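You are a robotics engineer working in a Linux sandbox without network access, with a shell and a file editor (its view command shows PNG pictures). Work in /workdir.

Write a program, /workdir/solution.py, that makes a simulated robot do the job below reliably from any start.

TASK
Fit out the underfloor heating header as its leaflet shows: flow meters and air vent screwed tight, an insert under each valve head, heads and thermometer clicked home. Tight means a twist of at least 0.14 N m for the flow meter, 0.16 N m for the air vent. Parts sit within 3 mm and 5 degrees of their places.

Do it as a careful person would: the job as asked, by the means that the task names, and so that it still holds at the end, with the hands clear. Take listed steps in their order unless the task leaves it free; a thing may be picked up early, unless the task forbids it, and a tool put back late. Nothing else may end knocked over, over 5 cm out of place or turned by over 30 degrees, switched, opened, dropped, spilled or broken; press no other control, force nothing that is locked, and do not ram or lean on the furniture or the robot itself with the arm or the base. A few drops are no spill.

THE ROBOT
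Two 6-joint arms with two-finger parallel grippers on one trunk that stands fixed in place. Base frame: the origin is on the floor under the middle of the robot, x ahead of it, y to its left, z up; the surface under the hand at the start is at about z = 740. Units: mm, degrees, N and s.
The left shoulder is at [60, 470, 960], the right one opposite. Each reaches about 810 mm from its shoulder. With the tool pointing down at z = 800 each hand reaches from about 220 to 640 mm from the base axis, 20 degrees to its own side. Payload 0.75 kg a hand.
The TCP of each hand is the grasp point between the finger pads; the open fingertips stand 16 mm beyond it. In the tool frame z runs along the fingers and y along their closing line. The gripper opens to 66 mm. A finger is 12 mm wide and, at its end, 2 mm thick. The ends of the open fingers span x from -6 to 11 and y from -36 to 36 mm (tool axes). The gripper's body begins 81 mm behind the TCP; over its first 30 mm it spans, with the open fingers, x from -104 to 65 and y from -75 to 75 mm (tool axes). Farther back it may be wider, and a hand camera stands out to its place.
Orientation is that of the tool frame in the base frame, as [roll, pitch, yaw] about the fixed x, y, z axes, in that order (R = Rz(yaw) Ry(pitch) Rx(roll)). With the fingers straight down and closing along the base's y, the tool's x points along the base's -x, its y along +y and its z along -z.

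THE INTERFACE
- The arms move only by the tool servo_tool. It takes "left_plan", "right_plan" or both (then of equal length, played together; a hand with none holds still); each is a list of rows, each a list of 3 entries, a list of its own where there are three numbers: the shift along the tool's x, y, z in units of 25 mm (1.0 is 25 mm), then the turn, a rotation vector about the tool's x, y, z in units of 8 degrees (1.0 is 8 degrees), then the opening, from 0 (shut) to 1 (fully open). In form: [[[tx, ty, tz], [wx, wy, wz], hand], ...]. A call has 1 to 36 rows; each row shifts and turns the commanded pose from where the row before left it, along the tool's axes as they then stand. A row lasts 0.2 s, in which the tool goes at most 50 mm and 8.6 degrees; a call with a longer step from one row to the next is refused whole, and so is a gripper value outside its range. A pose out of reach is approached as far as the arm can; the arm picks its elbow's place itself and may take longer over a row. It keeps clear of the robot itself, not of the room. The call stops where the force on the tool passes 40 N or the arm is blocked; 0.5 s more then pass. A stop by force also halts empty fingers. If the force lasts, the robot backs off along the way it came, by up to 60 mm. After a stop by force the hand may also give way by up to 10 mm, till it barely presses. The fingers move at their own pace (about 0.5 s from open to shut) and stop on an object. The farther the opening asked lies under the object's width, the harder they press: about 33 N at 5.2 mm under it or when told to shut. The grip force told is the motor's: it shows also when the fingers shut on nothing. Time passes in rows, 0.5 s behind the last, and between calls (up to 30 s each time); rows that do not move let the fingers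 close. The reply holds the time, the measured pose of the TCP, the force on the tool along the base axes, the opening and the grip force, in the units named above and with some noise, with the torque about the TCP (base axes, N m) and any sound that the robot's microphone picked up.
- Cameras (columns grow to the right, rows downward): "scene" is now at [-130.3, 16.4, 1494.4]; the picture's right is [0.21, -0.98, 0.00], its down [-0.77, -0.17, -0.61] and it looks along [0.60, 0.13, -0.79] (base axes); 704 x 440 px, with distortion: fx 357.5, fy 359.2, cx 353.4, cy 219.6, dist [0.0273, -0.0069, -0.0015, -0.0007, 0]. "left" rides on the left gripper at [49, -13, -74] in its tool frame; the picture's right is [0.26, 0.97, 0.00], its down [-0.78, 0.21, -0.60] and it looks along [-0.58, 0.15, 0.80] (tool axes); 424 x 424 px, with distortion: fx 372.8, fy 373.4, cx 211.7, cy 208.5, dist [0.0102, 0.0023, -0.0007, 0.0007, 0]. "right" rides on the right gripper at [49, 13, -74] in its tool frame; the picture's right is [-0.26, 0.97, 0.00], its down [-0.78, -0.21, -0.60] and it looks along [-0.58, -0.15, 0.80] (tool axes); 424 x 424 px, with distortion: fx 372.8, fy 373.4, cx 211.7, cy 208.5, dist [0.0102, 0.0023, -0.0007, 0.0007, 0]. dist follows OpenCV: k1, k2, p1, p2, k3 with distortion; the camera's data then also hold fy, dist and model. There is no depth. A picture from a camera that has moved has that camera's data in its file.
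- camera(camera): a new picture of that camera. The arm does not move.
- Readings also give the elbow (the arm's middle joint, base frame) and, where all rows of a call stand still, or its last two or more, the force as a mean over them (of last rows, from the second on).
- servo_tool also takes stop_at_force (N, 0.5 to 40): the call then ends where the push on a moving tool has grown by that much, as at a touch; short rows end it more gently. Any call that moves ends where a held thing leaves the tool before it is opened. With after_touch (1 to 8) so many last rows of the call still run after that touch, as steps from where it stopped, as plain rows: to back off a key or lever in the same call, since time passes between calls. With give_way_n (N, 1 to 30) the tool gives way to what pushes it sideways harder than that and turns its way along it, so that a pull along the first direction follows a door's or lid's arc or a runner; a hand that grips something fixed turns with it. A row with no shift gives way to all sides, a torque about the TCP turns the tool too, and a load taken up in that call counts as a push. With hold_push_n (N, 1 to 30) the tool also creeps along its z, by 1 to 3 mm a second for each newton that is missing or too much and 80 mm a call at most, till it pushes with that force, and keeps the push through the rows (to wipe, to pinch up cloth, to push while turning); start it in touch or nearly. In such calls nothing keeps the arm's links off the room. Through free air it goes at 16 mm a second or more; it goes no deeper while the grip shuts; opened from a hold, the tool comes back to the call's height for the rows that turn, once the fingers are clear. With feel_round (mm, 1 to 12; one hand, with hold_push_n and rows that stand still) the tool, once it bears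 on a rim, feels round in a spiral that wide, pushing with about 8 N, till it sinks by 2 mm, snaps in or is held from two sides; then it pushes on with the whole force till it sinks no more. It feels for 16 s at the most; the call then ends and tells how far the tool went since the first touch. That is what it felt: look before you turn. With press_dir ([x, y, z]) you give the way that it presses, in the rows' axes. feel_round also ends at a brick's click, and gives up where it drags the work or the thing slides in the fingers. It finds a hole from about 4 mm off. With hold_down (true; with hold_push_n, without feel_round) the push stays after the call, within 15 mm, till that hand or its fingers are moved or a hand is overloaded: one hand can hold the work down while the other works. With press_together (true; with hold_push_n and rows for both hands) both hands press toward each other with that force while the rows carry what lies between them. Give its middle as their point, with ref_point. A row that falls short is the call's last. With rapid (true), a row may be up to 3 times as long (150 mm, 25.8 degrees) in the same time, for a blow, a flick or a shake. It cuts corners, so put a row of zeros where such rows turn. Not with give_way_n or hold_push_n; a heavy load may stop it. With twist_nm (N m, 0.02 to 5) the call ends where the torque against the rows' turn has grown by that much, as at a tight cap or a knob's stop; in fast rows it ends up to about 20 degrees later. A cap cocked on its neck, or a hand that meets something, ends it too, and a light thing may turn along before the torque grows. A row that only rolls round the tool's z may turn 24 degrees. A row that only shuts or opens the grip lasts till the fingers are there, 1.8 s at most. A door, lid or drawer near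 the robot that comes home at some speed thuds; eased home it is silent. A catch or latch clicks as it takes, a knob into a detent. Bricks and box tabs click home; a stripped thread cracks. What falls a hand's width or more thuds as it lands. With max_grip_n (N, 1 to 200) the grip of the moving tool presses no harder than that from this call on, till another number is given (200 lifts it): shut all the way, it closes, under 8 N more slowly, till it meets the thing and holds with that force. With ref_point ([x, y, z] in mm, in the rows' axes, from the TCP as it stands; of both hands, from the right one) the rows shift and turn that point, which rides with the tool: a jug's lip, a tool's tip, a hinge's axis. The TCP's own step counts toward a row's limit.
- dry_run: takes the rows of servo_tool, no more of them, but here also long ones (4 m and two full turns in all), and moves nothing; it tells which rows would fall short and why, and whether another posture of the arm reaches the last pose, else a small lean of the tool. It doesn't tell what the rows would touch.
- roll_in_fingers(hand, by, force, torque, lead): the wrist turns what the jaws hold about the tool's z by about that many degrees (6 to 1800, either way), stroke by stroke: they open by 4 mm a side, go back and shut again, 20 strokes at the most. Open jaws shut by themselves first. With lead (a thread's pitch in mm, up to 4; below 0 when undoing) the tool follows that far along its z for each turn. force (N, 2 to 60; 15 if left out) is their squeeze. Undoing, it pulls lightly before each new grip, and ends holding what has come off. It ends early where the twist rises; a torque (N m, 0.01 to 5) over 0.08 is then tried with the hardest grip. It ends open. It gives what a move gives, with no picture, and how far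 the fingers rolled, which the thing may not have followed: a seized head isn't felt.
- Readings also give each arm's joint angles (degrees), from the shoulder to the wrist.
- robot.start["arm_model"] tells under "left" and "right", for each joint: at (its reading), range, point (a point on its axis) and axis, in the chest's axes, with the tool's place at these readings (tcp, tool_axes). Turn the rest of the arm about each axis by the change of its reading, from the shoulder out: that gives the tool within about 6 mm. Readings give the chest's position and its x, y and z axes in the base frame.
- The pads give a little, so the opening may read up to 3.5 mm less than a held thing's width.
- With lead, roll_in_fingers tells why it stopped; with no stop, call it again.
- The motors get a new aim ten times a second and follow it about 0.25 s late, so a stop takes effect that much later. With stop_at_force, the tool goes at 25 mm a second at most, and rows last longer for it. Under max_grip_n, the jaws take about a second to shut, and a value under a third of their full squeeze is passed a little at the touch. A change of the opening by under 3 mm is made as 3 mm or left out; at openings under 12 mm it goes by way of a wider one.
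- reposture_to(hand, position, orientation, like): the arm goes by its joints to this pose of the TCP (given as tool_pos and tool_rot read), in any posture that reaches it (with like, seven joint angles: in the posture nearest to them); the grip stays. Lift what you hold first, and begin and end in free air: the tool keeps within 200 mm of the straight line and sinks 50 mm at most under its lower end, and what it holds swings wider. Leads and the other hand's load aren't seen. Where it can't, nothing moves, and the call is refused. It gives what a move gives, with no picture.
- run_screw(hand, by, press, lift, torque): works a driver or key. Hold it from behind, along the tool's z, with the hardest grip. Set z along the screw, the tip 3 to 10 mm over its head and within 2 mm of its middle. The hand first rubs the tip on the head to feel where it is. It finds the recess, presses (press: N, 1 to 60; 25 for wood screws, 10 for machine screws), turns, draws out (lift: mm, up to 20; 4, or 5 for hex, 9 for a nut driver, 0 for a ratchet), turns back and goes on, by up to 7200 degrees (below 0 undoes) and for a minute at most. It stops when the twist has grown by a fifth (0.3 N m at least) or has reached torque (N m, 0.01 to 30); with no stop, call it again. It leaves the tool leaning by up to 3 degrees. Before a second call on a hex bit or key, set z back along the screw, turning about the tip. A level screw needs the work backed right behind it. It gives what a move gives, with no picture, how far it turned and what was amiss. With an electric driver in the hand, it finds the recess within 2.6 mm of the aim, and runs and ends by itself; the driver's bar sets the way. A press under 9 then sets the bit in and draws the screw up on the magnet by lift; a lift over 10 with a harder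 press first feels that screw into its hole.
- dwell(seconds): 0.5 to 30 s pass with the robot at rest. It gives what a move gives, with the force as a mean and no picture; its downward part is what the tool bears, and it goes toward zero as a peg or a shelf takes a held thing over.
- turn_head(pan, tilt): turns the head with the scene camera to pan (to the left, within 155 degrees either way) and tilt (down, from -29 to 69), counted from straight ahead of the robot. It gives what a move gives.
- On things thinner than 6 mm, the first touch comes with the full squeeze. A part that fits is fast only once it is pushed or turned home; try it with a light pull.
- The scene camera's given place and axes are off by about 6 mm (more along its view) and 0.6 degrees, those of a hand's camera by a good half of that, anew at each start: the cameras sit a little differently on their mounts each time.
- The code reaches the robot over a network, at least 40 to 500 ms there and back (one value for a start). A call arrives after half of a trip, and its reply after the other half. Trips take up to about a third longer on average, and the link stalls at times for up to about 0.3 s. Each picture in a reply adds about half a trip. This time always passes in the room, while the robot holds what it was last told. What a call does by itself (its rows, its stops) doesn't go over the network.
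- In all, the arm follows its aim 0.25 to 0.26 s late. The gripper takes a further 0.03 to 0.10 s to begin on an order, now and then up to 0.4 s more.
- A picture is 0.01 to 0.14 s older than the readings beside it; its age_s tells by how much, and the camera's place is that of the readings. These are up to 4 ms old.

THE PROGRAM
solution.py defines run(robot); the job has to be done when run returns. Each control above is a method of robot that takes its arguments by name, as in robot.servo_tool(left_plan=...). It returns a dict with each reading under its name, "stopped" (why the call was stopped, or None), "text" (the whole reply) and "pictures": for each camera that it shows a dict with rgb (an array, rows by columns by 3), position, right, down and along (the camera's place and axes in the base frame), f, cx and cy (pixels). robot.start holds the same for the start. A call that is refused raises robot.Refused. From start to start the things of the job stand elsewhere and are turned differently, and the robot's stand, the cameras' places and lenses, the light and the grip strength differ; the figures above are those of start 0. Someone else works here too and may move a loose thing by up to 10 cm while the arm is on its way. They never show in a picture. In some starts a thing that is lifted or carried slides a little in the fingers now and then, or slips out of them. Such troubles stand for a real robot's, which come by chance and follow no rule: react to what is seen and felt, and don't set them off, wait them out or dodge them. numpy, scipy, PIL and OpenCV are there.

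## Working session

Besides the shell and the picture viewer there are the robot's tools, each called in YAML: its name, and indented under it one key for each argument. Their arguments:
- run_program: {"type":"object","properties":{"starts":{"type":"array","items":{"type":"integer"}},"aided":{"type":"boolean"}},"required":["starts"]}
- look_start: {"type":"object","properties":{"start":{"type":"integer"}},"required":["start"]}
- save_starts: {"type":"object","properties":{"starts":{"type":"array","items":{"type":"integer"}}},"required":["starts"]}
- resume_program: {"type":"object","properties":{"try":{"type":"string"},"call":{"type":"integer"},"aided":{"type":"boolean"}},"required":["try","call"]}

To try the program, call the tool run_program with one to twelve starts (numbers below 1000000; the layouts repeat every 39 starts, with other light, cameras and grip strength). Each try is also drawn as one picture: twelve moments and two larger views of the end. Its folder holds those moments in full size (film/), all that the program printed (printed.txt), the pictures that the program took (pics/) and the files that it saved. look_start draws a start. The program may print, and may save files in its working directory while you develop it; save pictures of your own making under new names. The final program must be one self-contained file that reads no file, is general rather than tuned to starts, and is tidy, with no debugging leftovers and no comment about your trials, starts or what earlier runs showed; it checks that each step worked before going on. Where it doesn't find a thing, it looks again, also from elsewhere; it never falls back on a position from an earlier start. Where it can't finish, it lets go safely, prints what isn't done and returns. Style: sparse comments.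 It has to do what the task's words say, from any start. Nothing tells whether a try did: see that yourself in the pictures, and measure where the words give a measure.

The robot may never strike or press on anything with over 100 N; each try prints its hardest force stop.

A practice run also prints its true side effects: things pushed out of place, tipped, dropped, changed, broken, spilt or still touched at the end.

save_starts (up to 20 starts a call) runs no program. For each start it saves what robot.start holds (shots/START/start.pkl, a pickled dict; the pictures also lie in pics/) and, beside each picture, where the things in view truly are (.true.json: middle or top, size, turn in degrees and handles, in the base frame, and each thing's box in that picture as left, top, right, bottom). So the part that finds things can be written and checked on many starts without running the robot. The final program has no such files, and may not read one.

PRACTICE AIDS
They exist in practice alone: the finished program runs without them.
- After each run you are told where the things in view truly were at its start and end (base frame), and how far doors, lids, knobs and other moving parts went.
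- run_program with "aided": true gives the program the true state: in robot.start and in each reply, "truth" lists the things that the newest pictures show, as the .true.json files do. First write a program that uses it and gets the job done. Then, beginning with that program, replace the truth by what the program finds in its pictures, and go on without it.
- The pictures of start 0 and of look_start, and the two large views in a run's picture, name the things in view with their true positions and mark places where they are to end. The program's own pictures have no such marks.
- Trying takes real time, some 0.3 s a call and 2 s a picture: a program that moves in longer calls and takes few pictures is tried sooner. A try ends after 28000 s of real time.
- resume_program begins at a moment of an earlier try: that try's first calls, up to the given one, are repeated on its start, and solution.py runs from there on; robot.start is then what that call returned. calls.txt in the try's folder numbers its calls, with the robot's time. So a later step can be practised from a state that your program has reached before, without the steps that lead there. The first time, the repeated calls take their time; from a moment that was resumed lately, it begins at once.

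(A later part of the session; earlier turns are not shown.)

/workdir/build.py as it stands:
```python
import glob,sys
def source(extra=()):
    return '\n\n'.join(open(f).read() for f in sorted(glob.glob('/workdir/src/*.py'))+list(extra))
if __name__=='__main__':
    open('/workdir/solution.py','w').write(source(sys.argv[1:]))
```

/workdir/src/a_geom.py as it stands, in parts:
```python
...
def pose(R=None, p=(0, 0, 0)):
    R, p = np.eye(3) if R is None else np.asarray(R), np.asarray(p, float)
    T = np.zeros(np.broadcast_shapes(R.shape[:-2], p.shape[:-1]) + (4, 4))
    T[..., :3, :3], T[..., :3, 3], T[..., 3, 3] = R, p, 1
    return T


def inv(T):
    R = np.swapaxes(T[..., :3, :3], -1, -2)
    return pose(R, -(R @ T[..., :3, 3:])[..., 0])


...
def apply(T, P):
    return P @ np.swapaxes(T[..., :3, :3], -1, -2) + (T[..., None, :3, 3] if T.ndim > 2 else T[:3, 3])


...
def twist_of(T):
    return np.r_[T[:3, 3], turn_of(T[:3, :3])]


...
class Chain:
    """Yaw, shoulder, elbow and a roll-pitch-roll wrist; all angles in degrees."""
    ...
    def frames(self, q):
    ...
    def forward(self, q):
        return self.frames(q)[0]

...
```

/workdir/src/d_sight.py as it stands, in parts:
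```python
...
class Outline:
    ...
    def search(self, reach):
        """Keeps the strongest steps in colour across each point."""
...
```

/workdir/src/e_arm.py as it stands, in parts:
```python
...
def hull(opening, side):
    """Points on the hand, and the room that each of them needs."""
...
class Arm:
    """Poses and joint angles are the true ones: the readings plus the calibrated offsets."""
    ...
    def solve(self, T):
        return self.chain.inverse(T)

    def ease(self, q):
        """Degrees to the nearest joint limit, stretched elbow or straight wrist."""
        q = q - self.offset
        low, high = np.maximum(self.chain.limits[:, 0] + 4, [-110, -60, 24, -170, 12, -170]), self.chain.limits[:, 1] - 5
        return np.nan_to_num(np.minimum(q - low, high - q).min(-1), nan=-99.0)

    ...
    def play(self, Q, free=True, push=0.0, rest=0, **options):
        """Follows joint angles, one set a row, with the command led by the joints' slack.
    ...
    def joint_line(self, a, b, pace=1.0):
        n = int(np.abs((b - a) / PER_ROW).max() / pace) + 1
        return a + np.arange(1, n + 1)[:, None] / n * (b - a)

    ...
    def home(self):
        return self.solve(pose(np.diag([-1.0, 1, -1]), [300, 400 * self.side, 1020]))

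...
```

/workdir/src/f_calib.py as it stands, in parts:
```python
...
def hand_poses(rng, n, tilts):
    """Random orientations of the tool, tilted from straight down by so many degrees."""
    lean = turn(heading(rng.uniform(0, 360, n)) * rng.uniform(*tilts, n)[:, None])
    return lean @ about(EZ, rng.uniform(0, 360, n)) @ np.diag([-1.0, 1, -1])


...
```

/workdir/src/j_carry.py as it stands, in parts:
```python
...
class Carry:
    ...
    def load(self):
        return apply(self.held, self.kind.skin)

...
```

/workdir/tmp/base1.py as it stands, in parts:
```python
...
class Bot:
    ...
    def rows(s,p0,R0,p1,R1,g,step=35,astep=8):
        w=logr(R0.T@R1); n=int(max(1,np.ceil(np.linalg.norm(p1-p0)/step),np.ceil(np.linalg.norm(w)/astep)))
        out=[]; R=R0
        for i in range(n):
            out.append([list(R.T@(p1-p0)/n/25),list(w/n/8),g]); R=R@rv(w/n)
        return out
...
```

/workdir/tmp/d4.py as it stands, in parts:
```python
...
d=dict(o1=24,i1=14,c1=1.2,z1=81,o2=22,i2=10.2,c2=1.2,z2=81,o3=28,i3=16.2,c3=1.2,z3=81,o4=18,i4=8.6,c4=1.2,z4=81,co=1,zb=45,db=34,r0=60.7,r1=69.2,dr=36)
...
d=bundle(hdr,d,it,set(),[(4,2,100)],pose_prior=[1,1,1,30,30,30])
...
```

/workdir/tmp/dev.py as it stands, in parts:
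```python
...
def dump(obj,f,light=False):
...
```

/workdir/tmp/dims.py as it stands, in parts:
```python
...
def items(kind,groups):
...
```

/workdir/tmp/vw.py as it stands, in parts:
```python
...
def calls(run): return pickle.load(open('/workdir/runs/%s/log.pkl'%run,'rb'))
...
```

```bash
cd /workdir && export OMP_NUM_THREADS=1 OPENBLAS_NUM_THREADS=1; tail -40 runs/021_start0/log.txt | cut -c1-260; python3 tmp/cl.py 021_start0 938 951 | cut -c1-260; cat tmp/cl.py
```

```text
950  pick right [338.0 -112.8 760.2] slant 44 cost 1.08 0.15 open 14.00 True False
950 Traceback (most recent call last):
  File "solution.py", line 2067, in dev_run
    body(undump(open('/workdir/runs/%s/state/%d.pkl'%(cfg['try'],cfg['call']),'rb'),robot) if resumed else Job(robot),resumed)
    ~~~~^^^^^^^^^^^^^^^^^^^^^^^^^^^^^^^^^^^^^^^^^^^^^^^^^^^^^^^^^^^^^^^^^^^^^^^^^^^^^^^^^^^^^^^^^^^^^^^^^^^^^^^^^^^^^^^^^^^^^^
  File "solution.py", line 2078, in body
    job.work()
    ~~~~~~~~^^
  File "solution.py", line 2007, in work
    self.fit(key)
    ~~~~~~~~^^^^^
  File "solution.py", line 1971, in fit
    self.fetch(kind, index)
    ~~~~~~~~~~^^^^^^^^^^^^^
  File "solution.py", line 1847, in fetch
    pick = self.choose(kind)
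  File "solution.py", line 1831, in choose
    site.go(arm, arm.solve(pick.T @ BACK))
    ~~~~~~~^^^^^^^^^^^^^^^^^^^^^^^^^^^^^^^
  File "solution.py", line 1490, in go
    arm.travel(q, self.obstacles(but), load, pace)
    ~~~~~~~~~~^^^^^^^^^^^^^^^^^^^^^^^^^^^^^^^^^^^^
  File "solution.py", line 895, in travel
    self.sync()
    ~~~~~~~~~^^
  File "solution.py", line 805, in sync
    self.take(self.robot.reposture_to(hand=self.name, position=T[:3, 3].tolist(), orientation=rot.tolist(),
              ~~~~~~~~~~~~~~~~~~~~~~~^^^^^^^^^^^^^^^^^^^^^^^^^^^^^^^^^^^^^^^^^^^^^^^^^^^^^^^^^^^^^^^^^^^^^^
                                      like=self.reply[self.name + "_joint angles"]))
                                      ^^^^^^^^^^^^^^^^^^^^^^^^^^^^^^^^^^^^^^^^^^^^^
  File "solution.py", line 2024, in g
    r=f(**a); s.n+=1; s.t=r.get('t',s.t); s.truth=r.get('truth',s.truth)
           ~~~~~~~~~~~~^^
Refused: it found no way there; nothing moved

950 END t 2229.10 cpu 40.52
938 servo l 4 2198.2 [467.2, 157.4, 920.2] [178.1, 19.4, 106.8] [33.3, 23.7, 0.0, 86.3, 13.3, 54.5, -45.8] [2.3, -1.5, -7.3] 65.9 
939 servo l 8 2200.8 [459.2, 169.1, 882.3] [179.2, 18.8, 106.7] [32.4, 24.9, 0.0, 91.9, 15.3, 49.3, -49.4] [1.2, -1.5, 5.4] 65.9 
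941 repos l 0 2207.7 [459.1, 169.0, 881.5] [179.3, 18.7, 106.8] [32.4, 25.0, 0.0, 91.9, 15.3, 49.3, -49.3] [-5.0, 2.3, -2.1] 65.9 
942 servo l 20 2212.6 [298.5, 403.8, 1021.6] [178.3, -0.8, 178.0] [16.7, -19.7, 0.0, 117.7, -1.5, 83.3, 14.8] [10.0, -4.3, 2.2] 65.9 
943 servo r 36 2220.7 [342.9, -142.2, 832.2] [-168.0, -48.3, -5.2] [65.9, 22.1, 0.0, 125.7, -91.8, 38.7, -34.1] [1.4, 1.5, 5.7] 51.8 
944 servo r 5 2221.9 [342.4, -142.5, 830.7] [-168.8, -48.3, -4.4] [66.0, 22.3, 0.0, 125.7, -91.7, 38.7, -34.6] [1.4, -0.4, 4.5] 51.8 
945 servo r 1 2223.1 [342.1, -142.4, 830.4] [-168.8, -48.2, -4.3] [66.0, 22.3, 0.0, 125.7, -91.7, 38.6, -34.6] [1.9, 2.8, 4.6] 65.8 
947 repos r 0 2226.7 [342.0, -142.4, 830.3] [-169.0, -48.3, -4.0] [66.0, 22.3, 0.0, 125.7, -91.7, 38.6, -34.8] [-2.0, -0.4, -1.8] 65.8 
948 servo r 8 2228.0 [339.1, -139.1, 830.9] [-169.7, -48.6, -2.2] [66.6, 22.3, 0.0, 125.7, -92.1, 38.6, -35.3] [3.6, 7.0, -9.6] 65.8 
949 servo r 1 2229.1 [339.0, -139.0, 830.9] [-169.7, -48.6, -2.2] [66.6, 22.3, 0.0, 125.7, -92.1, 38.6, -35.3] [4.1, 6.4, -9.1] 65.8 
exec(open('/workdir/tmp/vw.py').read())
run,a0,a1=sys.argv[1],int(sys.argv[2]),int(sys.argv[3])
for n,k,a,r in calls(run):
    if a0<=n<=a1 and k!='camera':
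        h=a.get('hand') or ('left' if 'left_plan' in a else 'right')
        print(n,k[:5],h[0],len(a.get(h+'_plan',[])),r['t'],r[h+'_tool_pos'],r[h+'_tool_rot'],r[h+'_joint angles'],r[h+'_ft_force'],r[h+'_grip_width'],r['stopped'] or '')
```

```bash
cd /workdir && export OMP_NUM_THREADS=1 OPENBLAS_NUM_THREADS=1; cat tmp/vw.py; grep -n '^9[34][0-9]' runs/021_start0/log.txt | cut -c1-260; cat > tmp/e1.py <<'EOF'
exec(open('/workdir/tmp/vw.py').read())
for n,k,a,r in calls('021_start0'):
    if n in (943,944,947,948):
        print(n,k,{x:(y if x!='right_plan' else np.array([p[0]+p[1] for p in y]).round(2)[-8:]) for x,y in a.items()}); print(r['text'][-700:])
import pickle
s=pickle.load(open('shots/0/start.pkl','rb'))
print(s['arm_model']['right'])
EOF
python3 tmp/e1.py
```

```text
exec(open('/workdir/tmp/lib.py').read())
_keep=(dbg,snap,dbg_set)
exec(open('/workdir/tmp/dev.py').read())
dbg,snap,dbg_set=_keep
@functools.lru_cache(None)
def picmap(run):
    f=sorted(glob.glob('/workdir/runs/%s/pics/*.png'%run),key=lambda x:int(os.path.basename(x).split('_')[0]))
    c=[int(l.split()[0]) for l in open('/workdir/runs/%s/calls.txt'%run) if l.split()[-1]=='camera']
    return dict(zip(c[::-1],f[::-1]))
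def picture(run,call,name):
    f=picmap(run)[call]; assert name in f
    return cv2.imread(f)[...,::-1]
def revive(run,v):
    if v.rgb is None: v.rgb=cv2.GaussianBlur(picture(run,v.call,v.name).astype(np.float32),(0,0),.6)
    return v
def snaps(run):
    out=[]; f=open('/workdir/runs/%s/snaps.pkl'%run,'rb')
    while True:
        try: out.append(undump(f))
        except (EOFError,pickle.UnpicklingError): return out
def calls(run): return pickle.load(open('/workdir/runs/%s/log.pkl'%run,'rb'))
def show(run,ns,s=1.5,cols=3,raw=False):
    S=snaps(run); ims=[]
    for n in ns:
        here=[x for x in S if x[0]==n]
        for _,tag,views,bodies,others in here[-1:]:
            for v in views:
                revive(run,v)
                if raw: ims.append(overlay(v,[],(),s,text=str(n)))
                ims.append(overlay(v,bodies,[o for o in others],s,text='%d %s'%(v.call,tag)))
    return ims
if __name__=='__main__' and sys.argv[0].endswith('vw.py'):
    a=sys.argv; opt=dict(x.split('=') for x in a[2:] if '=' in x)
    sheet(show(a[1],[int(x) for x in a[2:] if '=' not in x],float(opt.get('s',1.2)),raw='raw' in opt),int(opt.get('c',3)))
231:930      F 20.00 off [-0.1 -0.3 -0.5] [0.1 0.2 0.1] bias [0.2 0.1 0.0] [9.8 -3.8 31.0] 24.60
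232:931      F 22.50 off [-0.1 -0.3 -0.5] [0.1 0.2 0.1] bias [0.2 0.1 0.0] [12.2 -6.8 33.1] 24.60
233:932      F 25.00 off [-0.1 -0.2 -0.5] [0.1 0.2 0.1] bias [0.2 0.1 0.0] [6.9 -3.3 34.0] 24.60
234:933      F 27.50 off [-0.1 -0.2 -0.5] [0.1 0.2 0.1] bias [0.2 0.1 0.0] [1.8 -2.5 33.8] 24.60
235:934 !! stops so far: 1, the hardest at 40 N | stopped in row 3 (left hand): the force on the tool passed its limit at 40 N (the readings are from after the stop); the commanded pose is now the measured one
236:935 !! stops so far: 1, the hardest at 40 N
237:936 !! stops so far: 1, the hardest at 40 N
238:937 !! stops so far: 1, the hardest at 40 N
239:938 !! stops so far: 1, the hardest at 40 N
240:939 !! stops so far: 1, the hardest at 40 N
241:940     header 0.51 [-0.1 -0.1 -0.2 0.2 -0.0 0.0]
242:940    stands 0.67 [0.1 -0.1 0.5 -0.1 0.4 -128.9]
243:940 == valve head 1
244:940 @ begin t 2200.80 cpu 31.63
245:940  pick right [337.7 -112.6 760.3] slant 44 cost 1.08 0.15 open 14.00 True False
246:941 !! stops so far: 1, the hardest at 40 N
247:942 !! stops so far: 1, the hardest at 40 N
248:943 !! stops so far: 1, the hardest at 40 N
249:944 !! stops so far: 1, the hardest at 40 N
250:945 !! stops so far: 1, the hardest at 40 N
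251:946   follow valve head 0.93 -0.94 1.00 [0.7 -0.1 0.1]
252:946  pick right [338.4 -112.7 760.5] slant 44 cost 1.09 0.15 open 14.00 True False
253:947 !! stops so far: 1, the hardest at 40 N
254:948 !! stops so far: 1, the hardest at 40 N
255:949 !! stops so far: 1, the hardest at 40 N
943 servo_tool {'right_plan': array([[-0.56, -0.14, -0.05,  0.25, -0.11, -0.61],
       [-0.55, -0.19, -0.03,  0.25, -0.11, -0.61],
       [-0.57, -0.19, -0.05,  0.26, -0.11, -0.61],
       [-0.55, -0.24, -0.03,  0.26, -0.11, -0.61],
       [-0.58, -0.25, -0.05,  0.26, -0.11, -0.62],
       [-0.55, -0.3 , -0.03,  0.26, -0.11, -0.62],
       [-0.57, -0.3 , -0.05,  0.26, -0.11, -0.62],
       [-0.55, -0.35, -0.03,  0.26, -0.11, -0.62]]), 'max_grip_n': 20}
bow: [17.0, 483.0, 1262.1]
right_tool_pos: [342.9, -142.2, 832.2]
right_tool_rot: [-168.0, -48.3, -5.2]
right_ft_force: [1.4, 1.5, 5.7]
right_wrist_torque: [-0.06, -0.17, -0.25]
right_grip_width: 51.8
right_gripper_force: 0.1
right_joint angles: [65.9, 22.1, 0.0, 125.7, -91.8, 38.7, -34.1]
right_elbow: [127.9, -316.9, 1216.1]
right hand out of reach, approached as far as the arm can: row 36 (row 36: the arm would meet the robot's body; short by 6.0 mm and 2.0 degrees)
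right joints allow a turn about the tool's z of: [10.0, -140.0]
chest position: [0.2, 0.1, 960.0]
chest axes: [[1.0, 0.0, 0.0], [0.0, 1.0, 0.0], [0.0, 0.0, 1.0]]
head pan, tilt: [12.1, 52.3]
stops so far: 1, the hardest at 40 N
944 servo_tool {'right_plan': array([[-0.56, -0.35, -0.04,  0.26, -0.11, -0.63],
       [-0.53, -0.4 , -0.02,  0.26, -0.11, -0.63],
       [-0.55, -0.4 , -0.03,  0.26, -0.11, -0.63],
       [-0.51, -0.45, -0.01,  0.26, -0.11, -0.63],
       [ 0.  ,  0.  ,  0.  , -0.  ,  0.  , -0.  ]]), 'max_grip_n': 20}
_elbow: [17.0, 483.0, 1262.1]
right_tool_pos: [342.4, -142.5, 830.7]
right_tool_rot: [-168.8, -48.3, -4.4]
right_ft_force: [1.4, -0.4, 4.5]
right_wrist_torque: [0.02, 0.02, 0.03]
right_grip_width: 51.8
right_gripper_force: 0.0
right_joint angles: [66.0, 22.3, 0.0, 125.7, -91.7, 38.7, -34.6]
right_elbow: [129.0, -316.0, 1214.9]
right hand out of reach, approached as far as the arm can: row 1 (row 1: the arm would meet the robot's body; short by 17.0 mm and 6.0 degrees)
right joints allow a turn about the tool's z of: [10.0, -140.0]
chest position: [0.2, 0.1, 960.0]
chest axes: [[1.0, 0.0, 0.0], [0.0, 1.0, 0.0], [0.0, 0.0, 1.0]]
head pan, tilt: [12.1, 52.3]
stops so far: 1, the hardest at 40 N
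947 reposture_to {'hand': 'right', 'position': [344.76256991964226, -138.4493572004157, 840.2321132179551], 'orientation': [-166.80312569305988, -48.90338418675402, -5.780769434234283], 'like': [66.0, 22.3, 0.0, 125.7, -91.7, 38.6, -34.6]}
178.3, -0.8, 178.0]
left_ft_force: [10.1, -4.3, 1.5]
left_wrist_torque: [-0.2, -0.31, -0.02]
left_grip_width: 65.9
left_gripper_force: 0.2
left_joint angles: [16.7, -19.8, 0.0, 117.7, -1.5, 83.3, 14.8]
left_elbow: [17.0, 483.0, 1262.1]
right_tool_pos: [342.0, -142.4, 830.3]
right_tool_rot: [-169.0, -48.3, -4.0]
right_ft_force: [-2.0, -0.4, -1.8]
right_wrist_torque: [0.0, 0.08, -0.07]
right_grip_width: 65.8
right_gripper_force: 0.0
right_joint angles: [66.0, 22.3, 0.0, 125.7, -91.7, 38.6, -34.8]
right_elbow: [129.0, -316.0, 1214.9]
chest position: [0.2, 0.1, 960.0]
chest axes: [[1.0, 0.0, 0.0], [0.0, 1.0, 0.0], [0.0, 0.0, 1.0]]
head pan, tilt: [12.1, 52.3]
stops so far: 1, the hardest at 40 N
948 servo_tool {'right_plan': array([[ 0.14, -0.11, -0.2 ,  0.09,  0.04, -0.01],
       [-0.4 , -0.7 , -0.35,  0.49, -0.04, -0.76],
       [-0.37, -0.73, -0.34,  0.49, -0.03, -0.76],
       [-0.33, -0.76, -0.33,  0.49, -0.02, -0.77],
       [-1.04,  0.3 ,  0.53, -0.23, -0.33, -0.27],
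       [-0.44,  0.12,  0.24, -0.1 , -0.14, -0.11],
       [-0.44,  0.12,  0.24, -0.1 , -0.14, -0.11],
       [ 0.  ,  0.  ,  0.  ,  0.  ,  0.  ,  0.  ]]), 'max_grip_n': 200}
t_elbow: [17.0, 483.0, 1262.1]
right_tool_pos: [339.1, -139.1, 830.9]
right_tool_rot: [-169.7, -48.6, -2.2]
right_ft_force: [3.6, 7.0, -9.6]
right_wrist_torque: [0.0, -0.04, 0.08]
right_grip_width: 65.8
right_gripper_force: 0.1
right_joint angles: [66.6, 22.3, 0.0, 125.7, -92.1, 38.6, -35.3]
right_elbow: [127.0, -315.1, 1215.0]
right hand out of reach, approached as far as the arm can: row 2 (row 2: the arm would meet the robot's body; short by 18.0 mm and 6.0 degrees)
right joints allow a turn about the tool's z of: [0.0, -140.0]
chest position: [0.2, 0.1, 960.0]
chest axes: [[1.0, 0.0, 0.0], [0.0, 1.0, 0.0], [0.0, 0.0, 1.0]]
head pan, tilt: [12.1, 52.3]
stops so far: 1, the hardest at 40 N
{'at': [53.37, 24.01, 0.0, 64.41, -0.01, 92.42, 53.3], 'range': [[-175.0, 175.0], [-104.0, 70.0], [0.0, 0.0], [2.0, 178.0], [-175.0, 175.0], [-105.0, 126.0], [-175.0, 175.0]], 'point': [[60.0, -470.0, -48.1], [60.0, -470.0, 0.0], [60.0, -470.0, 0.0], [165.3, -328.4, 249.8], [284.6, -167.9, 255.3], [344.2, -87.7, 258.1], [343.3, -88.9, 153.3]], 'axis': [[0.0, 0.0, 1.0], [-0.8025, 0.5966, 0.0], [0.0, 0.0, 0.0], [-0.8025, 0.5966, 0.0], [0.5964, 0.8022, 0.0275], [-0.8025, 0.5966, -0.0003], [-0.0085, -0.0119, -0.9999]], 'slides': [False, False, False, False, False, False, False], 'tcp': [342.6, -90.1, 58.3], 'tool_axes': [[-1.0, -0.0005, 0.0078], [-0.0006, 0.9999, -0.0119], [-0.0077, -0.0119, -0.9999]]}
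```

```bash
cd /workdir && export OMP_NUM_THREADS=1 OPENBLAS_NUM_THREADS=1; cat tmp/lib.py | head -50; cat > tmp/x_body.py <<'EOF'
def run(robot):
    import re
    rng=np.random.default_rng(0); out=[]
    arms=[Arm(robot,n) for n in('left','right')]
    t0=time.time()
    for arm in arms:
        for a in arms: a.play(a.joint_line(a.q,a.home()),rest=1)
        n=0
        while n<260:
            R=hand_poses(rng,1,(0,75))[0]
            w=np.array([rng.uniform(60,330),arm.side*rng.uniform(-150,330),rng.uniform(800,1100)])
            T=pose(R,w+arm.chain.hand*R[:,2]); q=arm.solve(T)
            if arm.ease(q)<0 or T[2,3]<745 or T[0,3]<200: continue
            Q=arm.q+np.linspace(0,1,31)[1:,None]*(q-arm.q); last=arm.command; rows=[]
            for P in arm.chain.forward(Q):
                x,last=twist_of(inv(last)@P),P
                rows.append([(x[:3]/25).tolist(),(x[3:]/8).tolist(),1.0])
            try: r=robot.dry_run(**{arm.name+'_plan':rows})
            except robot.Refused as e: print(e); n+=1; continue
            out.append((arm.name,Q,r['text'])); n+=1
            if n<4: print(r['text'][:600])
    pickle.dump(out,open('dry.pkl','wb')); print(time.time()-t0)
EOF
python3 build.py tmp/dev.py tmp/x_body.py
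```

```text
import glob,pickle,sys,time,json,os,warnings
def dbg(*a): pass
def snap(*a): pass
def dbg_set(o,**k): o.__dict__.update(k)
for _f in sorted(glob.glob('/workdir/src/*.py')): exec(compile(open(_f).read(),_f,'exec'))
np.set_printoptions(suppress=True,linewidth=220,precision=2)
def canvas(view,s=2,gamma=.75):
    return cv2.resize((255*np.clip(view.rgb/255,0,1)**gamma).astype(np.uint8),None,fx=s,fy=s,interpolation=cv2.INTER_CUBIC)
def dots(im,uv,s,col=(0,255,0)):
    col=np.broadcast_to(col,(len(uv),3))
    for p,c in zip(uv,col):
        x,y=((p+.5)*s-.5).round().astype(int)
        if 0<=x<im.shape[1]-1 and 0<=y<im.shape[0]-1: im[y:y+1+(s>2.5),x:x+1+(s>2.5)]=c
    return im
def sheet(ims,cols,f='/workdir/tmp/a.png'):
    H=max(i.shape[0] for i in ims);W=max(i.shape[1] for i in ims)
    ims=[cv2.copyMakeBorder(np.ascontiguousarray(i),0,H-i.shape[0],0,W-i.shape[1],0) for i in ims]
    while len(ims)%cols: ims.append(np.zeros((H,W,3),np.uint8))
    cv2.imwrite(f,np.vstack([np.hstack(ims[i:i+cols]) for i in range(0,len(ims),cols)])[...,::-1])
def overlay(view,bodies,others=(),s=2,rot=True,text=''):
    im=canvas(view,s)
    for b in bodies:
        o=Outline(view,b,[x for x in list(bodies)+list(others) if x is not b],2.0); dots(im,o.uv,s,np.where(o.plain[:,None],(255,0,255),(0,255,0)))
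    if rot and im.shape[0]==im.shape[1]: im=im[::-1,::-1].copy()
    cv2.putText(im,text,(3,16),0,.55,(255,255,0),1)
    return im
def mkview(d):
    v=View.__new__(View); v.__dict__.update(d); return v
def trace(log,name,start):
    """per servo call: commanded joints, measured joints, reply"""
    ch=Chain(start['arm_model'][name],start['chest position']); out=[]; C=None
    rd=lambda r:pose(Rotation.from_euler('xyz',r[name+'_tool_rot'],degrees=True).as_matrix(),r[name+'_tool_pos'])
    for i,(k,a,r) in enumerate(log):
        if k=='reposture_to' and a['hand']==name: C=pose(Rotation.from_euler('xyz',a['orientation'],degrees=True).as_matrix(),a['position'])
        elif k=='servo_tool' and name+'_plan' in a:
            for t,w,h in a[name+'_plan']: C=C@twist(np.r_[np.array(t)*25,np.array(w)*8])
        else: continue
        out.append((i,ch.inverse(C),ch.inverse(rd(r)),r,a))
    return ch,out
def survey_data(s,run='015'):
    x,guess,log,truth,start,cal,H=pickle.load(open(f'/workdir/runs/{run}_start{s}/log.pkl','rb'))
    out=[]; things={}
    for tag,name,d,ang,w,tr in log:
        d=dict(d); d['rgb']=d['rgb'].astype(np.float32); v=mkview(d)
        for t in tr or []: things[tuple(t['centre'])]=t
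        if tag!='scene':
            off,m=cal[name=='right']; T=Chain(start['arm_model'][name],start['chest position']).forward(ang+off); v=v.moved(T@m,[Body(fingers(w,-62,.5),T)])
        out.append((tag,v))
    return out,list(things.values()),H,start,cal
S12=[0,1,2,3,8,9,14,15,24,25,29,36]
```

run_program:
  starts: [0]

```text
start 0: the program ran to its end; ended at 215 s after 524 calls; force stops 0; side effects: none; picture: runs/022_start0/film.png
truly, at the start (base frame, mm): valve insert middle [618.0, 460.0, 758.0], turned -131.0 degrees; valve insert middle [414.0, 86.0, 758.0], turned 119.0 degrees; valve insert middle [377.0, 31.0, 758.0], turned -17.0 degrees; flow meter middle [363.0, 222.0, 753.0], turned -13.0 degrees; valve head middle [462.0, -134.0, 760.0], turned 82.0 degrees; flow meter middle [368.0, 329.0, 753.0], turned -38.0 degrees; valve head middle [329.0, 136.0, 760.0], turned -174.0 degrees; flow meter middle [364.0, 422.0, 753.0], turned -91.0 degrees; valve head middle [338.0, -113.0, 760.0], turned 18.0 degrees; air vent middle [583.0, -107.0, 756.0], turned -100.0 degrees; thermometer middle [373.0, -292.0, 755.0], turned 123.0 degrees; drilled block middle [477.0, 338.0, 750.0], turned -90.0 degrees; drilled block middle [557.0, -186.0, 751.0], turned -90.0 degrees; leaflet middle [721.0, 70.0, 873.0], turned -90.0 degrees
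truly, at the end (base frame, mm): valve insert middle [618.0, 460.0, 758.0], turned -131.0 degrees; valve insert middle [414.0, 86.0, 758.0], turned 119.0 degrees; valve insert middle [377.0, 31.0, 758.0], turned -17.0 degrees; flow meter middle [363.0, 222.0, 753.0], turned -13.0 degrees; valve head middle [462.0, -134.0, 760.0], turned 82.0 degrees; flow meter middle [368.0, 329.0, 753.0], turned -38.0 degrees; valve head middle [329.0, 136.0, 760.0], turned -174.0 degrees; flow meter middle [364.0, 422.0, 753.0], turned -91.0 degrees; valve head middle [338.0, -113.0, 760.0], turned 18.0 degrees; air vent middle [583.0, -107.0, 756.0], turned -100.0 degrees; thermometer middle [373.0, -292.0, 755.0], turned 123.0 degrees; drilled block middle [477.0, 338.0, 750.0], turned -90.0 degrees; red tray middle [462.0, -480.0, 752.0], turned -90.0 degrees; small flush button middle [402.0, 590.0, 752.0], turned -90.0 degrees; large flush button middle [477.0, 590.0, 752.0], turned -90.0 degrees; button bezel middle [397.0, 701.0, 746.0], turned -90.0 degrees
every row is in reach
every row is in reach
every row is in reach
every row is in reach
every row is in reach
every row is in reach
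162.29274201393127
```

```bash
cd /workdir && export OMP_NUM_THREADS=1 OPENBLAS_NUM_THREADS=1; cat > tmp/e2.py <<'EOF'
exec(open('/workdir/tmp/lib.py').read())
import re,collections
D=pickle.load(open('runs/022_start0/dry.pkl','rb'))
print(collections.Counter(re.sub(r'[-\d.]+','#',t)[:150] for _,_,t in D).most_common(12))
for n,Q,t in [d for d in D if 'every' not in d[2]][:6]: print(n,t[:700]); print()
EOF
python3 tmp/e2.py
```

```text
[('every row is in reach', 445), ("left hand would fall short: row # (row #: the arm would meet the robot's body; short by # mm and # degrees; no clear posture reaches the last pose fro", 15), ("right hand would fall short: row #, # (row #: the arm would meet the robot's body; short by # mm and # degrees; no clear posture reaches the last pose", 15), ("left hand would fall short: row #, # (row #: the arm would meet the robot's body; short by # mm and # degrees; no clear posture reaches the last pose ", 12), ("right hand would fall short: row #, #, # (row #: the arm would meet the robot's body; short by # mm and # degrees; no clear posture reaches the last p", 6), ("right hand would fall short: row # (row #: the arm would meet the robot's body; short by # mm and # degrees; no clear posture reaches the last pose fr", 6), ("left hand would fall short: row #, #, # (row #: the arm would meet the robot's body; short by # mm and # degrees; no clear posture reaches the last po", 4), ("left hand would fall short: row #, #, #, #, # (row #: the arm would meet the robot's body; short by # mm and # degrees; no clear posture reaches the l", 3), ("left hand would fall short: row #, #, #, # (row #: the arm would meet the robot's body; short by # mm and # degrees; no clear posture reaches the last", 2), ("right hand would fall short: row #, #, #, #, #, #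 (row #: the arm would meet the robot's body; short by # mm and # degrees; no clear posture reaches t", 2), ("right hand would fall short: row #, #, #, # (row #: the arm would meet the robot's body; short by # mm and # degrees; no clear posture reaches the las", 2), ("right hand would fall short: row #, #, #, #, #, #, # (row #: the arm would meet the robot's body; short by # mm and # degrees; no clear posture reache", 2)]
left left hand would fall short: row 29, 30 (row 29: the arm would meet the robot's body; short by 7.0 mm and 1.0 degrees; another posture of the arm reaches the last pose)

left left hand would fall short: row 30 (row 30: the arm would meet the robot's body; short by 16.0 mm and 3.0 degrees; no clear posture reaches the last pose from here; it does with the tool turned by [8.0, 10.0, 7.0] degrees about the base axes)

left left hand would fall short: row 27, 28, 29, 30 (row 27: the arm would meet the robot's body; short by 28.0 mm and 7.0 degrees; no clear posture reaches the last pose from here)

left left hand would fall short: row 29, 30 (row 29: the arm would meet the robot's body; short by 6.0 mm and 2.0 degrees; no clear posture reaches the last pose from here; it does with the tool turned by [-10.0, 8.0, -8.0] degrees about the base axes)

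left left hand would fall short: row 28, 29, 30 (row 28: the arm would meet the robot's body; short by 33.0 mm and 9.0 degrees; no clear posture reaches the last pose from here; it does with the tool turned by [13.0, 7.0, 0.0] degrees about the base axes)

left left hand would fall short: row 26, 27, 28, 29, 30 (row 26: the arm would meet the robot's body; short by 12.0 mm and 12.0 degrees; no clear posture reaches the last pose from here)
```

```bash
cd /workdir && export OMP_NUM_THREADS=1 OPENBLAS_NUM_THREADS=1; cat > tmp/e2.py <<'EOF'
exec(open('/workdir/tmp/lib.py').read())
import re,collections
D=pickle.load(open('runs/022_start0/dry.pkl','rb'))
s=pickle.load(open('shots/0/start.pkl','rb'))
ch={n:Chain(s['arm_model'][n],s['chest position']) for n in('left','right')}
bad=[];good=[]
for n,Q,t in D:
    m=re.search(r'\(row (\d+): (.*?);',t); k=int(m.group(1))-1 if m else len(Q)
    T,base,el,wr,_=ch[n].frames(Q); sg=np.array([1,1 if n=='left' else -1,1])
    if m: bad.append((n,m.group(2),Q[k],wr[k]*sg,T[k,:3,2]*sg,T[k,:3,0]*sg,el[k]*sg,wr[k-1]*sg))
    good+= [(wr[i]*sg,T[i,:3,2]*sg,T[i,:3,0]*sg) for i in range(k)]
for b in sorted(bad,key=lambda b:b[3][1]): print(b[0][0],b[1][-12:],b[3].round(),b[7].round(),b[4],b[5])
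im=np.full((700,900,3),255,np.uint8)
for w,_,_ in good: cv2.circle(im,(int(w[1]*1.5+300),int(w[0]*1.5)),1,(0,160,0),-1)
for b in bad: cv2.circle(im,(int(b[3][1]*1.5+300),int(b[3][0]*1.5)),3,(0,0,255),-1)
for x in range(0,450,50): cv2.putText(im,str(x),(0,int(x*1.5)),0,.4,(0,0,0))
for y in range(-150,400,50): cv2.putText(im,str(y),(int(y*1.5+300),12),0,.4,(0,0,0))
cv2.imwrite('tmp/a.png',im)
EOF
python3 tmp/e2.py
```

```text
l robot's body [221. -99. 978.] [239. -90. 993.] [ 0.01  0.   -1.  ] [0.74 0.67 0.01]
r robot's body [ 190.  -92. 1012.] [ 209.  -82. 1025.] [ 0.11 -0.04 -0.99] [ 0.23  0.97 -0.01]
r robot's body [181. -88. 970.] [200. -79. 986.] [ 0.34 -0.1  -0.93] [-0.5  -0.86 -0.1 ]
l robot's body [187. -72. 967.] [205. -63. 982.] [ 0.35 -0.25 -0.9 ] [-0.53 -0.85  0.03]
l robot's body [150. -64. 954.] [169. -56. 969.] [ 0.28  0.36 -0.89] [0.94 0.1  0.34]
l robot's body [112. -62. 939.] [133. -55. 955.] [ 0.58  0.53 -0.62] [-0.34 -0.53 -0.77]
l robot's body [203. -51. 909.] [220. -43. 926.] [ 0.18  0.89 -0.42] [-0.93  0.01 -0.38]
l robot's body [163. -46. 954.] [183. -37. 971.] [ 0.78  0.25 -0.57] [ 0.61 -0.49  0.62]
r robot's body [ 88. -44. 937.] [110. -39. 952.] [ 0.86  0.34 -0.39] [-0.19  0.9   0.38]
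l robot's body [ 80. -32. 972.] [101. -26. 985.] [ 0.73 -0.16 -0.66] [0.56 0.69 0.46]
r robot's body [129. -27. 887.] [149. -21. 905.] [ 0.63  0.61 -0.48] [-0.47 -0.19 -0.86]
r robot's body [156. -24. 974.] [174. -15. 987.] [ 0.36 -0.41 -0.84] [-0.33  0.79 -0.52]
l robot's body [159. -16. 967.] [178.  -8. 981.] [ 0.41  0.52 -0.75] [-0.17  0.85  0.49]
l robot's body [165.  -9. 960.] [182.  -1. 973.] [ 0.36 -0.41 -0.84] [ 0.88 -0.13  0.45]
l robot's body [ 83.  -6. 935.] [103.  -2. 949.] [ 0.7   0.58 -0.43] [-0.46 -0.1  -0.88]
l robot's body [238.  -6. 902.] [253.   3. 920.] [ 0.16 -0.93 -0.32] [ 0.83 -0.05  0.56]
l robot's body [147.   4. 981.] [164.  12. 993.] [ 0.4   0.45 -0.8 ] [ 0.8  -0.6   0.06]
r robot's body [206.  11. 879.] [222.  18. 897.] [ 0.33  0.84 -0.43] [-0.25  0.52  0.82]
r robot's body [ 89.  24. 949.] [108.  28. 961.] [ 0.81  0.5  -0.31] [-0.02  0.55  0.84]
r robot's body [193.  26. 957.] [207.  34. 969.] [ 0.08  0.22 -0.97] [-1.    0.01 -0.08]
l robot's body [179.  27. 943.] [194.  35. 957.] [ 0.44  0.38 -0.82] [-0.01  0.91  0.41]
r robot's body [253.  39. 964.] [264.  48. 977.] [-0.2   0.05 -0.98] [-0.48  0.87  0.15]
r robot's body [139.  39. 971.] [155.  45. 982.] [ 0.58  0.27 -0.77] [ 0.59 -0.79  0.16]
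r robot's body [115.  41. 927.] [131.  45. 940.] [ 0.66 -0.54 -0.52] [-0.51  0.19 -0.84]
l robot's body [253.  43. 946.] [264.  51. 960.] [-0.16  0.53 -0.83] [ 0.53 -0.66 -0.52]
l robot's body [168.  43. 955.] [184.  50. 968.] [ 0.61  0.63 -0.49] [ 0.67 -0.07  0.74]
r robot's body [204.  51. 950.] [217.  58. 963.] [ 0.21 -0.2  -0.96] [-0.94  0.24 -0.26]
l robot's body [ 64.  53. 966.] [ 82.  55. 977.] [ 0.75  0.25 -0.62] [0.46 0.47 0.75]
r robot's body [142.  57. 967.] [157.  63. 979.] [ 0.76  0.2  -0.61] [ 0.64 -0.2   0.74]
l robot's body [209.  64. 952.] [221.  71. 965.] [ 0.09  0.52 -0.85] [0.9  0.33 0.3 ]
l robot's body [143.  68. 888.] [157.  71. 902.] [ 0.71 -0.52 -0.47] [ 0.15  0.77 -0.62]
l robot's body [106.  70. 889.] [123.  71. 903.] [ 0.82 -0.52 -0.26] [ 0.47  0.85 -0.22]
r robot's body [134.  84. 953.] [149.  88. 965.] [ 0.5   0.37 -0.78] [ 0.85 -0.39  0.36]
l robot's body [ 94.  88. 964.] [110.  91. 975.] [ 0.76  0.18 -0.63] [-0.49  0.8  -0.35]
r robot's body [153.  93. 934.] [167.  98. 947.] [ 0.54 -0.71 -0.45] [-0.31 -0.67  0.68]
r robot's body [187.  99. 954.] [198. 104. 965.] [ 0.3   0.23 -0.93] [0.94 0.08 0.32]
r robot's body [225. 111. 972.] [235. 117. 982.] [-0.   -0.39 -0.92] [-0.36 -0.86  0.37]
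r robot's body [160. 113. 955.] [175. 118. 968.] [ 0.63  0.61 -0.48] [0.33 0.36 0.88]
l robot's body [ 83. 116. 972.] [ 98. 118. 982.] [ 0.67  0.07 -0.74] [ 0.62 -0.59  0.51]
r robot's body [189. 121. 908.] [201. 124. 920.] [ 0.34  0.87 -0.34] [-0.36  0.46  0.81]
r robot's body [ 208.  124. 1015.] [ 217.  131. 1023.] [ 0.01  0.22 -0.98] [-0.71 -0.68 -0.16]
l robot's body [177. 127. 957.] [191. 131. 969.] [ 0.73 -0.11 -0.67] [ 0.65 -0.16  0.74]
l robot's body [172. 132. 861.] [184. 133. 874.] [ 0.68  0.65 -0.35] [0.06 0.43 0.9 ]
l robot's body [250. 137. 849.] [260. 140. 864.] [-0.2   0.92 -0.33] [ 0.9   0.04 -0.43]
r robot's body [133. 144. 898.] [146. 145. 910.] [ 0.78 -0.48 -0.39] [-0.07  0.56 -0.83]
l robot's body [188. 156. 910.] [200. 158. 923.] [ 0.74  0.56 -0.36] [ 0.66 -0.55  0.5 ]
l robot's body [268. 162. 962.] [276. 167. 972.] [-0.24  0.34 -0.91] [-0.45 -0.87 -0.21]
l robot's body [120. 162. 962.] [133. 163. 972.] [ 0.57  0.54 -0.62] [ 0.64 -0.77 -0.07]
l robot's body [329. 164. 939.] [334. 170. 950.] [-0.61 -0.32 -0.72] [-0.55 -0.48  0.68]
r robot's body [192. 174. 856.] [203. 174. 868.] [ 0.26  0.86 -0.45] [-0.74 -0.12 -0.66]
r robot's body [185. 180. 964.] [195. 183. 974.] [ 0.45  0.19 -0.87] [0.8  0.34 0.49]
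r robot's body [200. 180. 943.] [209. 182. 953.] [ 0.14  0.52 -0.84] [-0.98  0.2  -0.04]
r robot's body [223. 181. 992.] [ 231.  186. 1000.] [-0.01  0.   -1.  ] [-0.68 -0.73  0.01]
l robot's body [158. 193. 958.] [167. 194. 966.] [ 0.6   0.18 -0.78] [-0.34  0.94 -0.05]
l robot's body [147. 198. 959.] [158. 198. 968.] [ 0.57 -0.7  -0.42] [ 0.39 -0.22  0.89]
r robot's body [110. 198. 929.] [121. 196. 938.] [ 0.86 -0.33 -0.39] [ 0.01  0.78 -0.63]
r robot's body [161. 200. 884.] [171. 199. 894.] [ 0.67  0.68 -0.29] [ 0.14 -0.51 -0.85]
r robot's body [173. 201. 909.] [186. 201. 921.] [ 0.57  0.67 -0.48] [-0.16  0.66  0.74]
r robot's body [194. 202. 962.] [204. 205. 971.] [ 0.2   0.6  -0.78] [-0.8   0.55  0.22]
l robot's body [224. 221. 947.] [231. 223. 955.] [-0.09  0.13 -0.99] [-0.98 -0.2   0.06]
r robot's body [144. 222. 933.] [156. 221. 943.] [ 0.61  0.59 -0.52] [ 0.74 -0.67  0.11]
r robot's body [172. 228. 970.] [181. 229. 978.] [ 0.47  0.25 -0.84] [0.65 0.55 0.53]
l robot's body [157. 229. 877.] [167. 227. 886.] [ 0.86 -0.16 -0.48] [-0.1   0.88 -0.46]
l robot's body [250. 233. 885.] [258. 234. 896.] [-0.16 -0.87 -0.47] [ 0.67  0.26 -0.7 ]
r robot's body [112. 243. 955.] [122. 240. 962.] [ 0.67  0.55 -0.5 ] [ 0.37 -0.83 -0.41]
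l robot's body [165. 246. 955.] [173. 246. 962.] [ 0.57  0.34 -0.75] [0.36 0.72 0.6 ]
r robot's body [243. 250. 928.] [252. 252. 939.] [ 0.15  0.87 -0.47] [0.85 0.13 0.5 ]
l robot's body [256. 250. 904.] [264. 251. 916.] [-0.16  0.79 -0.59] [0.5  0.58 0.64]
l robot's body [258. 260. 945.] [264. 262. 953.] [-0.18 -0.53 -0.83] [-0.14 -0.82  0.56]
r robot's body [201. 265. 992.] [207. 266. 998.] [ 0.14 -0.15 -0.98] [0.86 0.51 0.05]
r robot's body [213. 266. 966.] [220. 266. 974.] [ 0.01  0.73 -0.68] [-0.05  0.68  0.73]
l robot's body [247. 283. 978.] [252. 285. 985.] [-0.18 -0.47 -0.86] [ 0.81  0.43 -0.41]
l robot's body [287. 284. 958.] [291. 286. 966.] [-0.38  0.67 -0.63] [-0.01 -0.69 -0.73]
r robot's body [120. 307. 985.] [128. 303. 990.] [ 0.65 -0.03 -0.76] [0.48 0.79 0.38]
l robot's body [174. 315. 848.] [183. 310. 854.] [ 0.82 -0.38 -0.42] [-0.16  0.56 -0.82]
```

View /workdir/tmp/a.png

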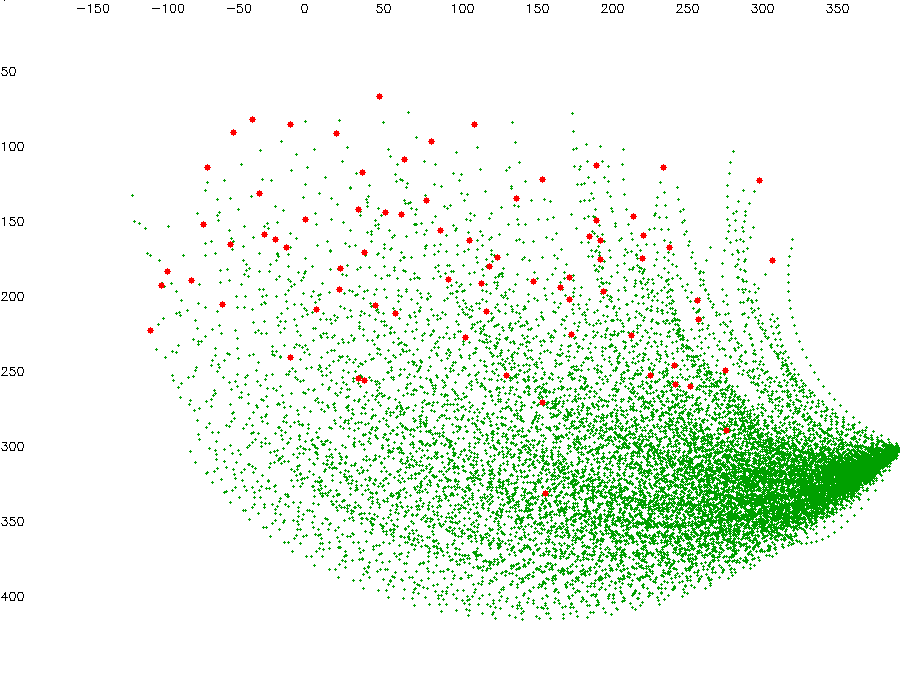

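```bash
cd /workdir && export OMP_NUM_THREADS=1 OPENBLAS_NUM_THREADS=1; cat > tmp/e2.py <<'EOF'
exec(open('/workdir/tmp/lib.py').read())
import re,collections
D=pickle.load(open('runs/022_start0/dry.pkl','rb'))
s=pickle.load(open('shots/0/start.pkl','rb'))
ch={n:Chain(s['arm_model'][n],s['chest position']) for n in('left','right')}
bad=[];good=[]
for n,Q,t in D:
    m=re.search(r'\(row (\d+): (.*?);',t); k=int(m.group(1))-1 if m else len(Q)
    T=ch[n].forward(Q); sg=np.array([1,1 if n=='left' else -1,1]); P=apply(T,hull(66,sg[1])[0])*sg
    if m: bad.append(P[k])
    good+=list(P[max(k-4,0):k])
bad=np.array(bad);good=np.array(good)
im=np.full((800,900,3),255,np.uint8)
def px(P): return np.c_[P[:,0]*2,(1050-P[:,2])*2].astype(int)
for P,col in((bad,(0,0,255)),(good,(0,160,0))):
    for p in px(P.reshape(-1,3)):
        if 0<=p[0]<900 and 0<=p[1]<800: im[p[1],p[0]]=col
for x in range(0,450,50): cv2.putText(im,str(x),(x*2,12),0,.4,(0,0,0))
for z in range(700,1050,50): cv2.putText(im,str(z),(0,(1050-z)*2),0,.4,(0,0,0))
cv2.imwrite('tmp/a.png',im)
EOF
python3 tmp/e2.py
```

```text
(no output)
```

View /workdir/tmp/a.png

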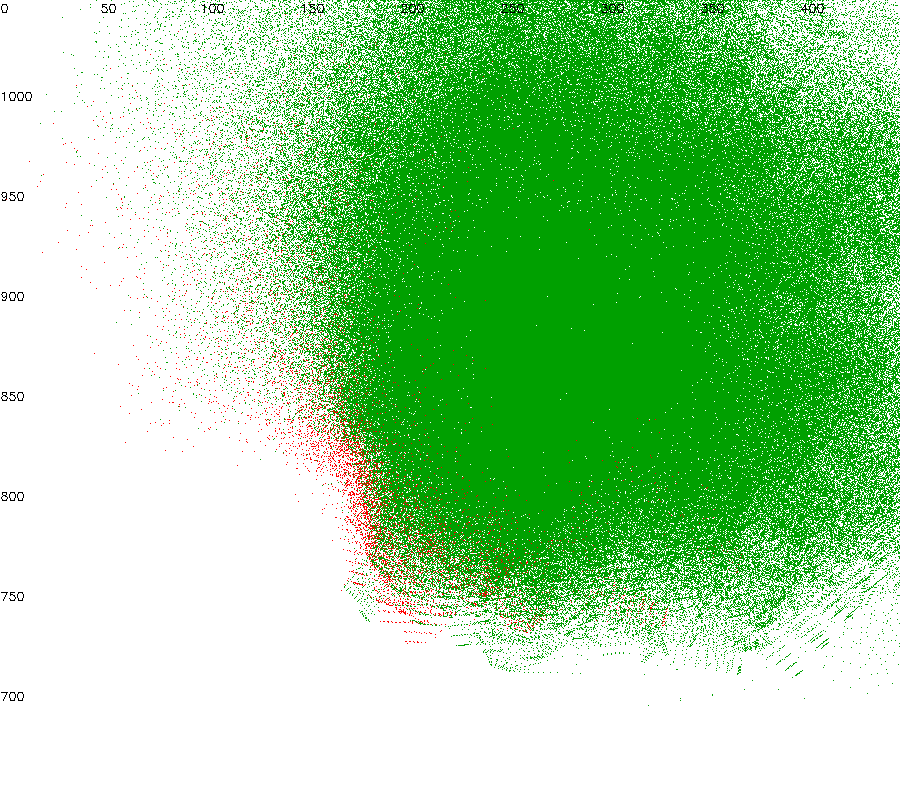

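```bash
cd /workdir && export OMP_NUM_THREADS=1 OPENBLAS_NUM_THREADS=1; cat >> tmp/e2.py <<'EOF'
def dist(P,X,Z):
    a,b=P[...,0]-X,P[...,2]-Z
    return np.where((a>0)&(b>0),np.hypot(a,b),np.maximum(a,b)).min(-1)
res=[]
for X in range(100,200,10):
    for Z in range(760,860,10):
        db,dg=dist(bad,X,Z),dist(good,X,Z)
        for pc in(100,95): 
            th=np.percentile(db,pc); res.append((pc,(dg<th).sum(),X,Z,round(th,1)))
for pc in (100,95): print(sorted(r for r in res if r[0]==pc)[:5])
db,dg=dist(bad,160,810),dist(good,160,810)
print(np.sort(db).round()); print(np.sort(dg)[:100].round())
P=hull(66,1)[0]
for k in np.argsort(-db)[:14]:
    a,b=bad[k,:,0]-160,bad[k,:,2]-810; d=np.where((a>0)&(b>0),np.hypot(a,b),np.maximum(a,b)); i=d.argmin(); print(db[k].round(),bad[k,i].round(),P[i].round())
EOF
python3 tmp/e2.py
```

```text
[(100, np.int64(38), 150, 810, np.float64(27.2)), (100, np.int64(44), 160, 810, np.float64(21.4)), (100, np.int64(45), 150, 800, np.float64(33.5)), (100, np.int64(47), 140, 800, np.float64(40.9)), (100, np.int64(51), 160, 820, np.float64(16.0))]
[(95, np.int64(21), 160, 810, np.float64(18.4)), (95, np.int64(26), 170, 820, np.float64(7.2)), (95, np.int64(27), 150, 810, np.float64(25.5)), (95, np.int64(28), 160, 820, np.float64(13.3)), (95, np.int64(29), 170, 830, np.float64(1.6))]
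[-11.  -7.  -4.   2.   2.   2.   3.   3.   3.   4.   5.   5.   6.   6.   6.   6.   6.   7.   7.   7.   7.   8.   9.   9.   9.   9.   9.   9.   9.  10.  10.  10.  10.  10.  10.  11.  11.  11.  11.  11.  11.  11.  11.
  12.  12.  12.  12.  13.  13.  13.  13.  13.  13.  14.  14.  14.  14.  15.  15.  15.  15.  16.  16.  16.  17.  17.  18.  18.  18.  18.  18.  18.  19.  19.  21.]
[ 1.  4.  6.  8.  9. 11. 11. 12. 12. 13. 13. 14. 16. 17. 17. 17. 17. 18. 18. 18. 18. 19. 19. 19. 19. 19. 19. 19. 19. 19. 19. 20. 20. 20. 20. 20. 21. 21. 21. 21. 21. 21. 21. 21. 21. 21. 21. 21. 21. 22. 22. 22. 22. 22.
 22. 22. 23. 23. 23. 23. 23. 23. 23. 23. 23. 23. 24. 24. 24. 24. 24. 24. 24. 24. 24. 24. 24. 25. 25. 25. 25. 25. 25. 25. 25. 25. 25. 26. 26. 26. 26. 26. 26. 26. 26. 26. 26. 26. 27. 27.]
21.0 [142. 219. 831.] [-98.  23. -99.]
19.0 [172. 415. 825.] [ 8. 35. 16.]
19.0 [173. 317. 823.] [-27.  60. -42.]
18.0 [172. 402. 824.] [-10.  44.  -4.]
18.0 [143. 186. 828.] [-98.  23. -99.]
18.0 [176. 191. 818.] [ 10. -39.   6.]
18.0 [157.   8. 828.] [-109.   23. -119.]
18.0 [170. 278. 824.] [-27.  60. -42.]
18.0 [140.  66. 828.] [-98.  23. -99.]
17.0 [177. 247. 807.] [-109.   23. -119.]
17.0 [157.  76. 827.] [-98. -23. -99.]
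16.0 [167. 181. 824.] [-109.  -23. -119.]
16.0 [174. 295. 818.] [-109.  -23. -119.]
16.0 [163. 224. 825.] [  38.  -36. -165.]
```

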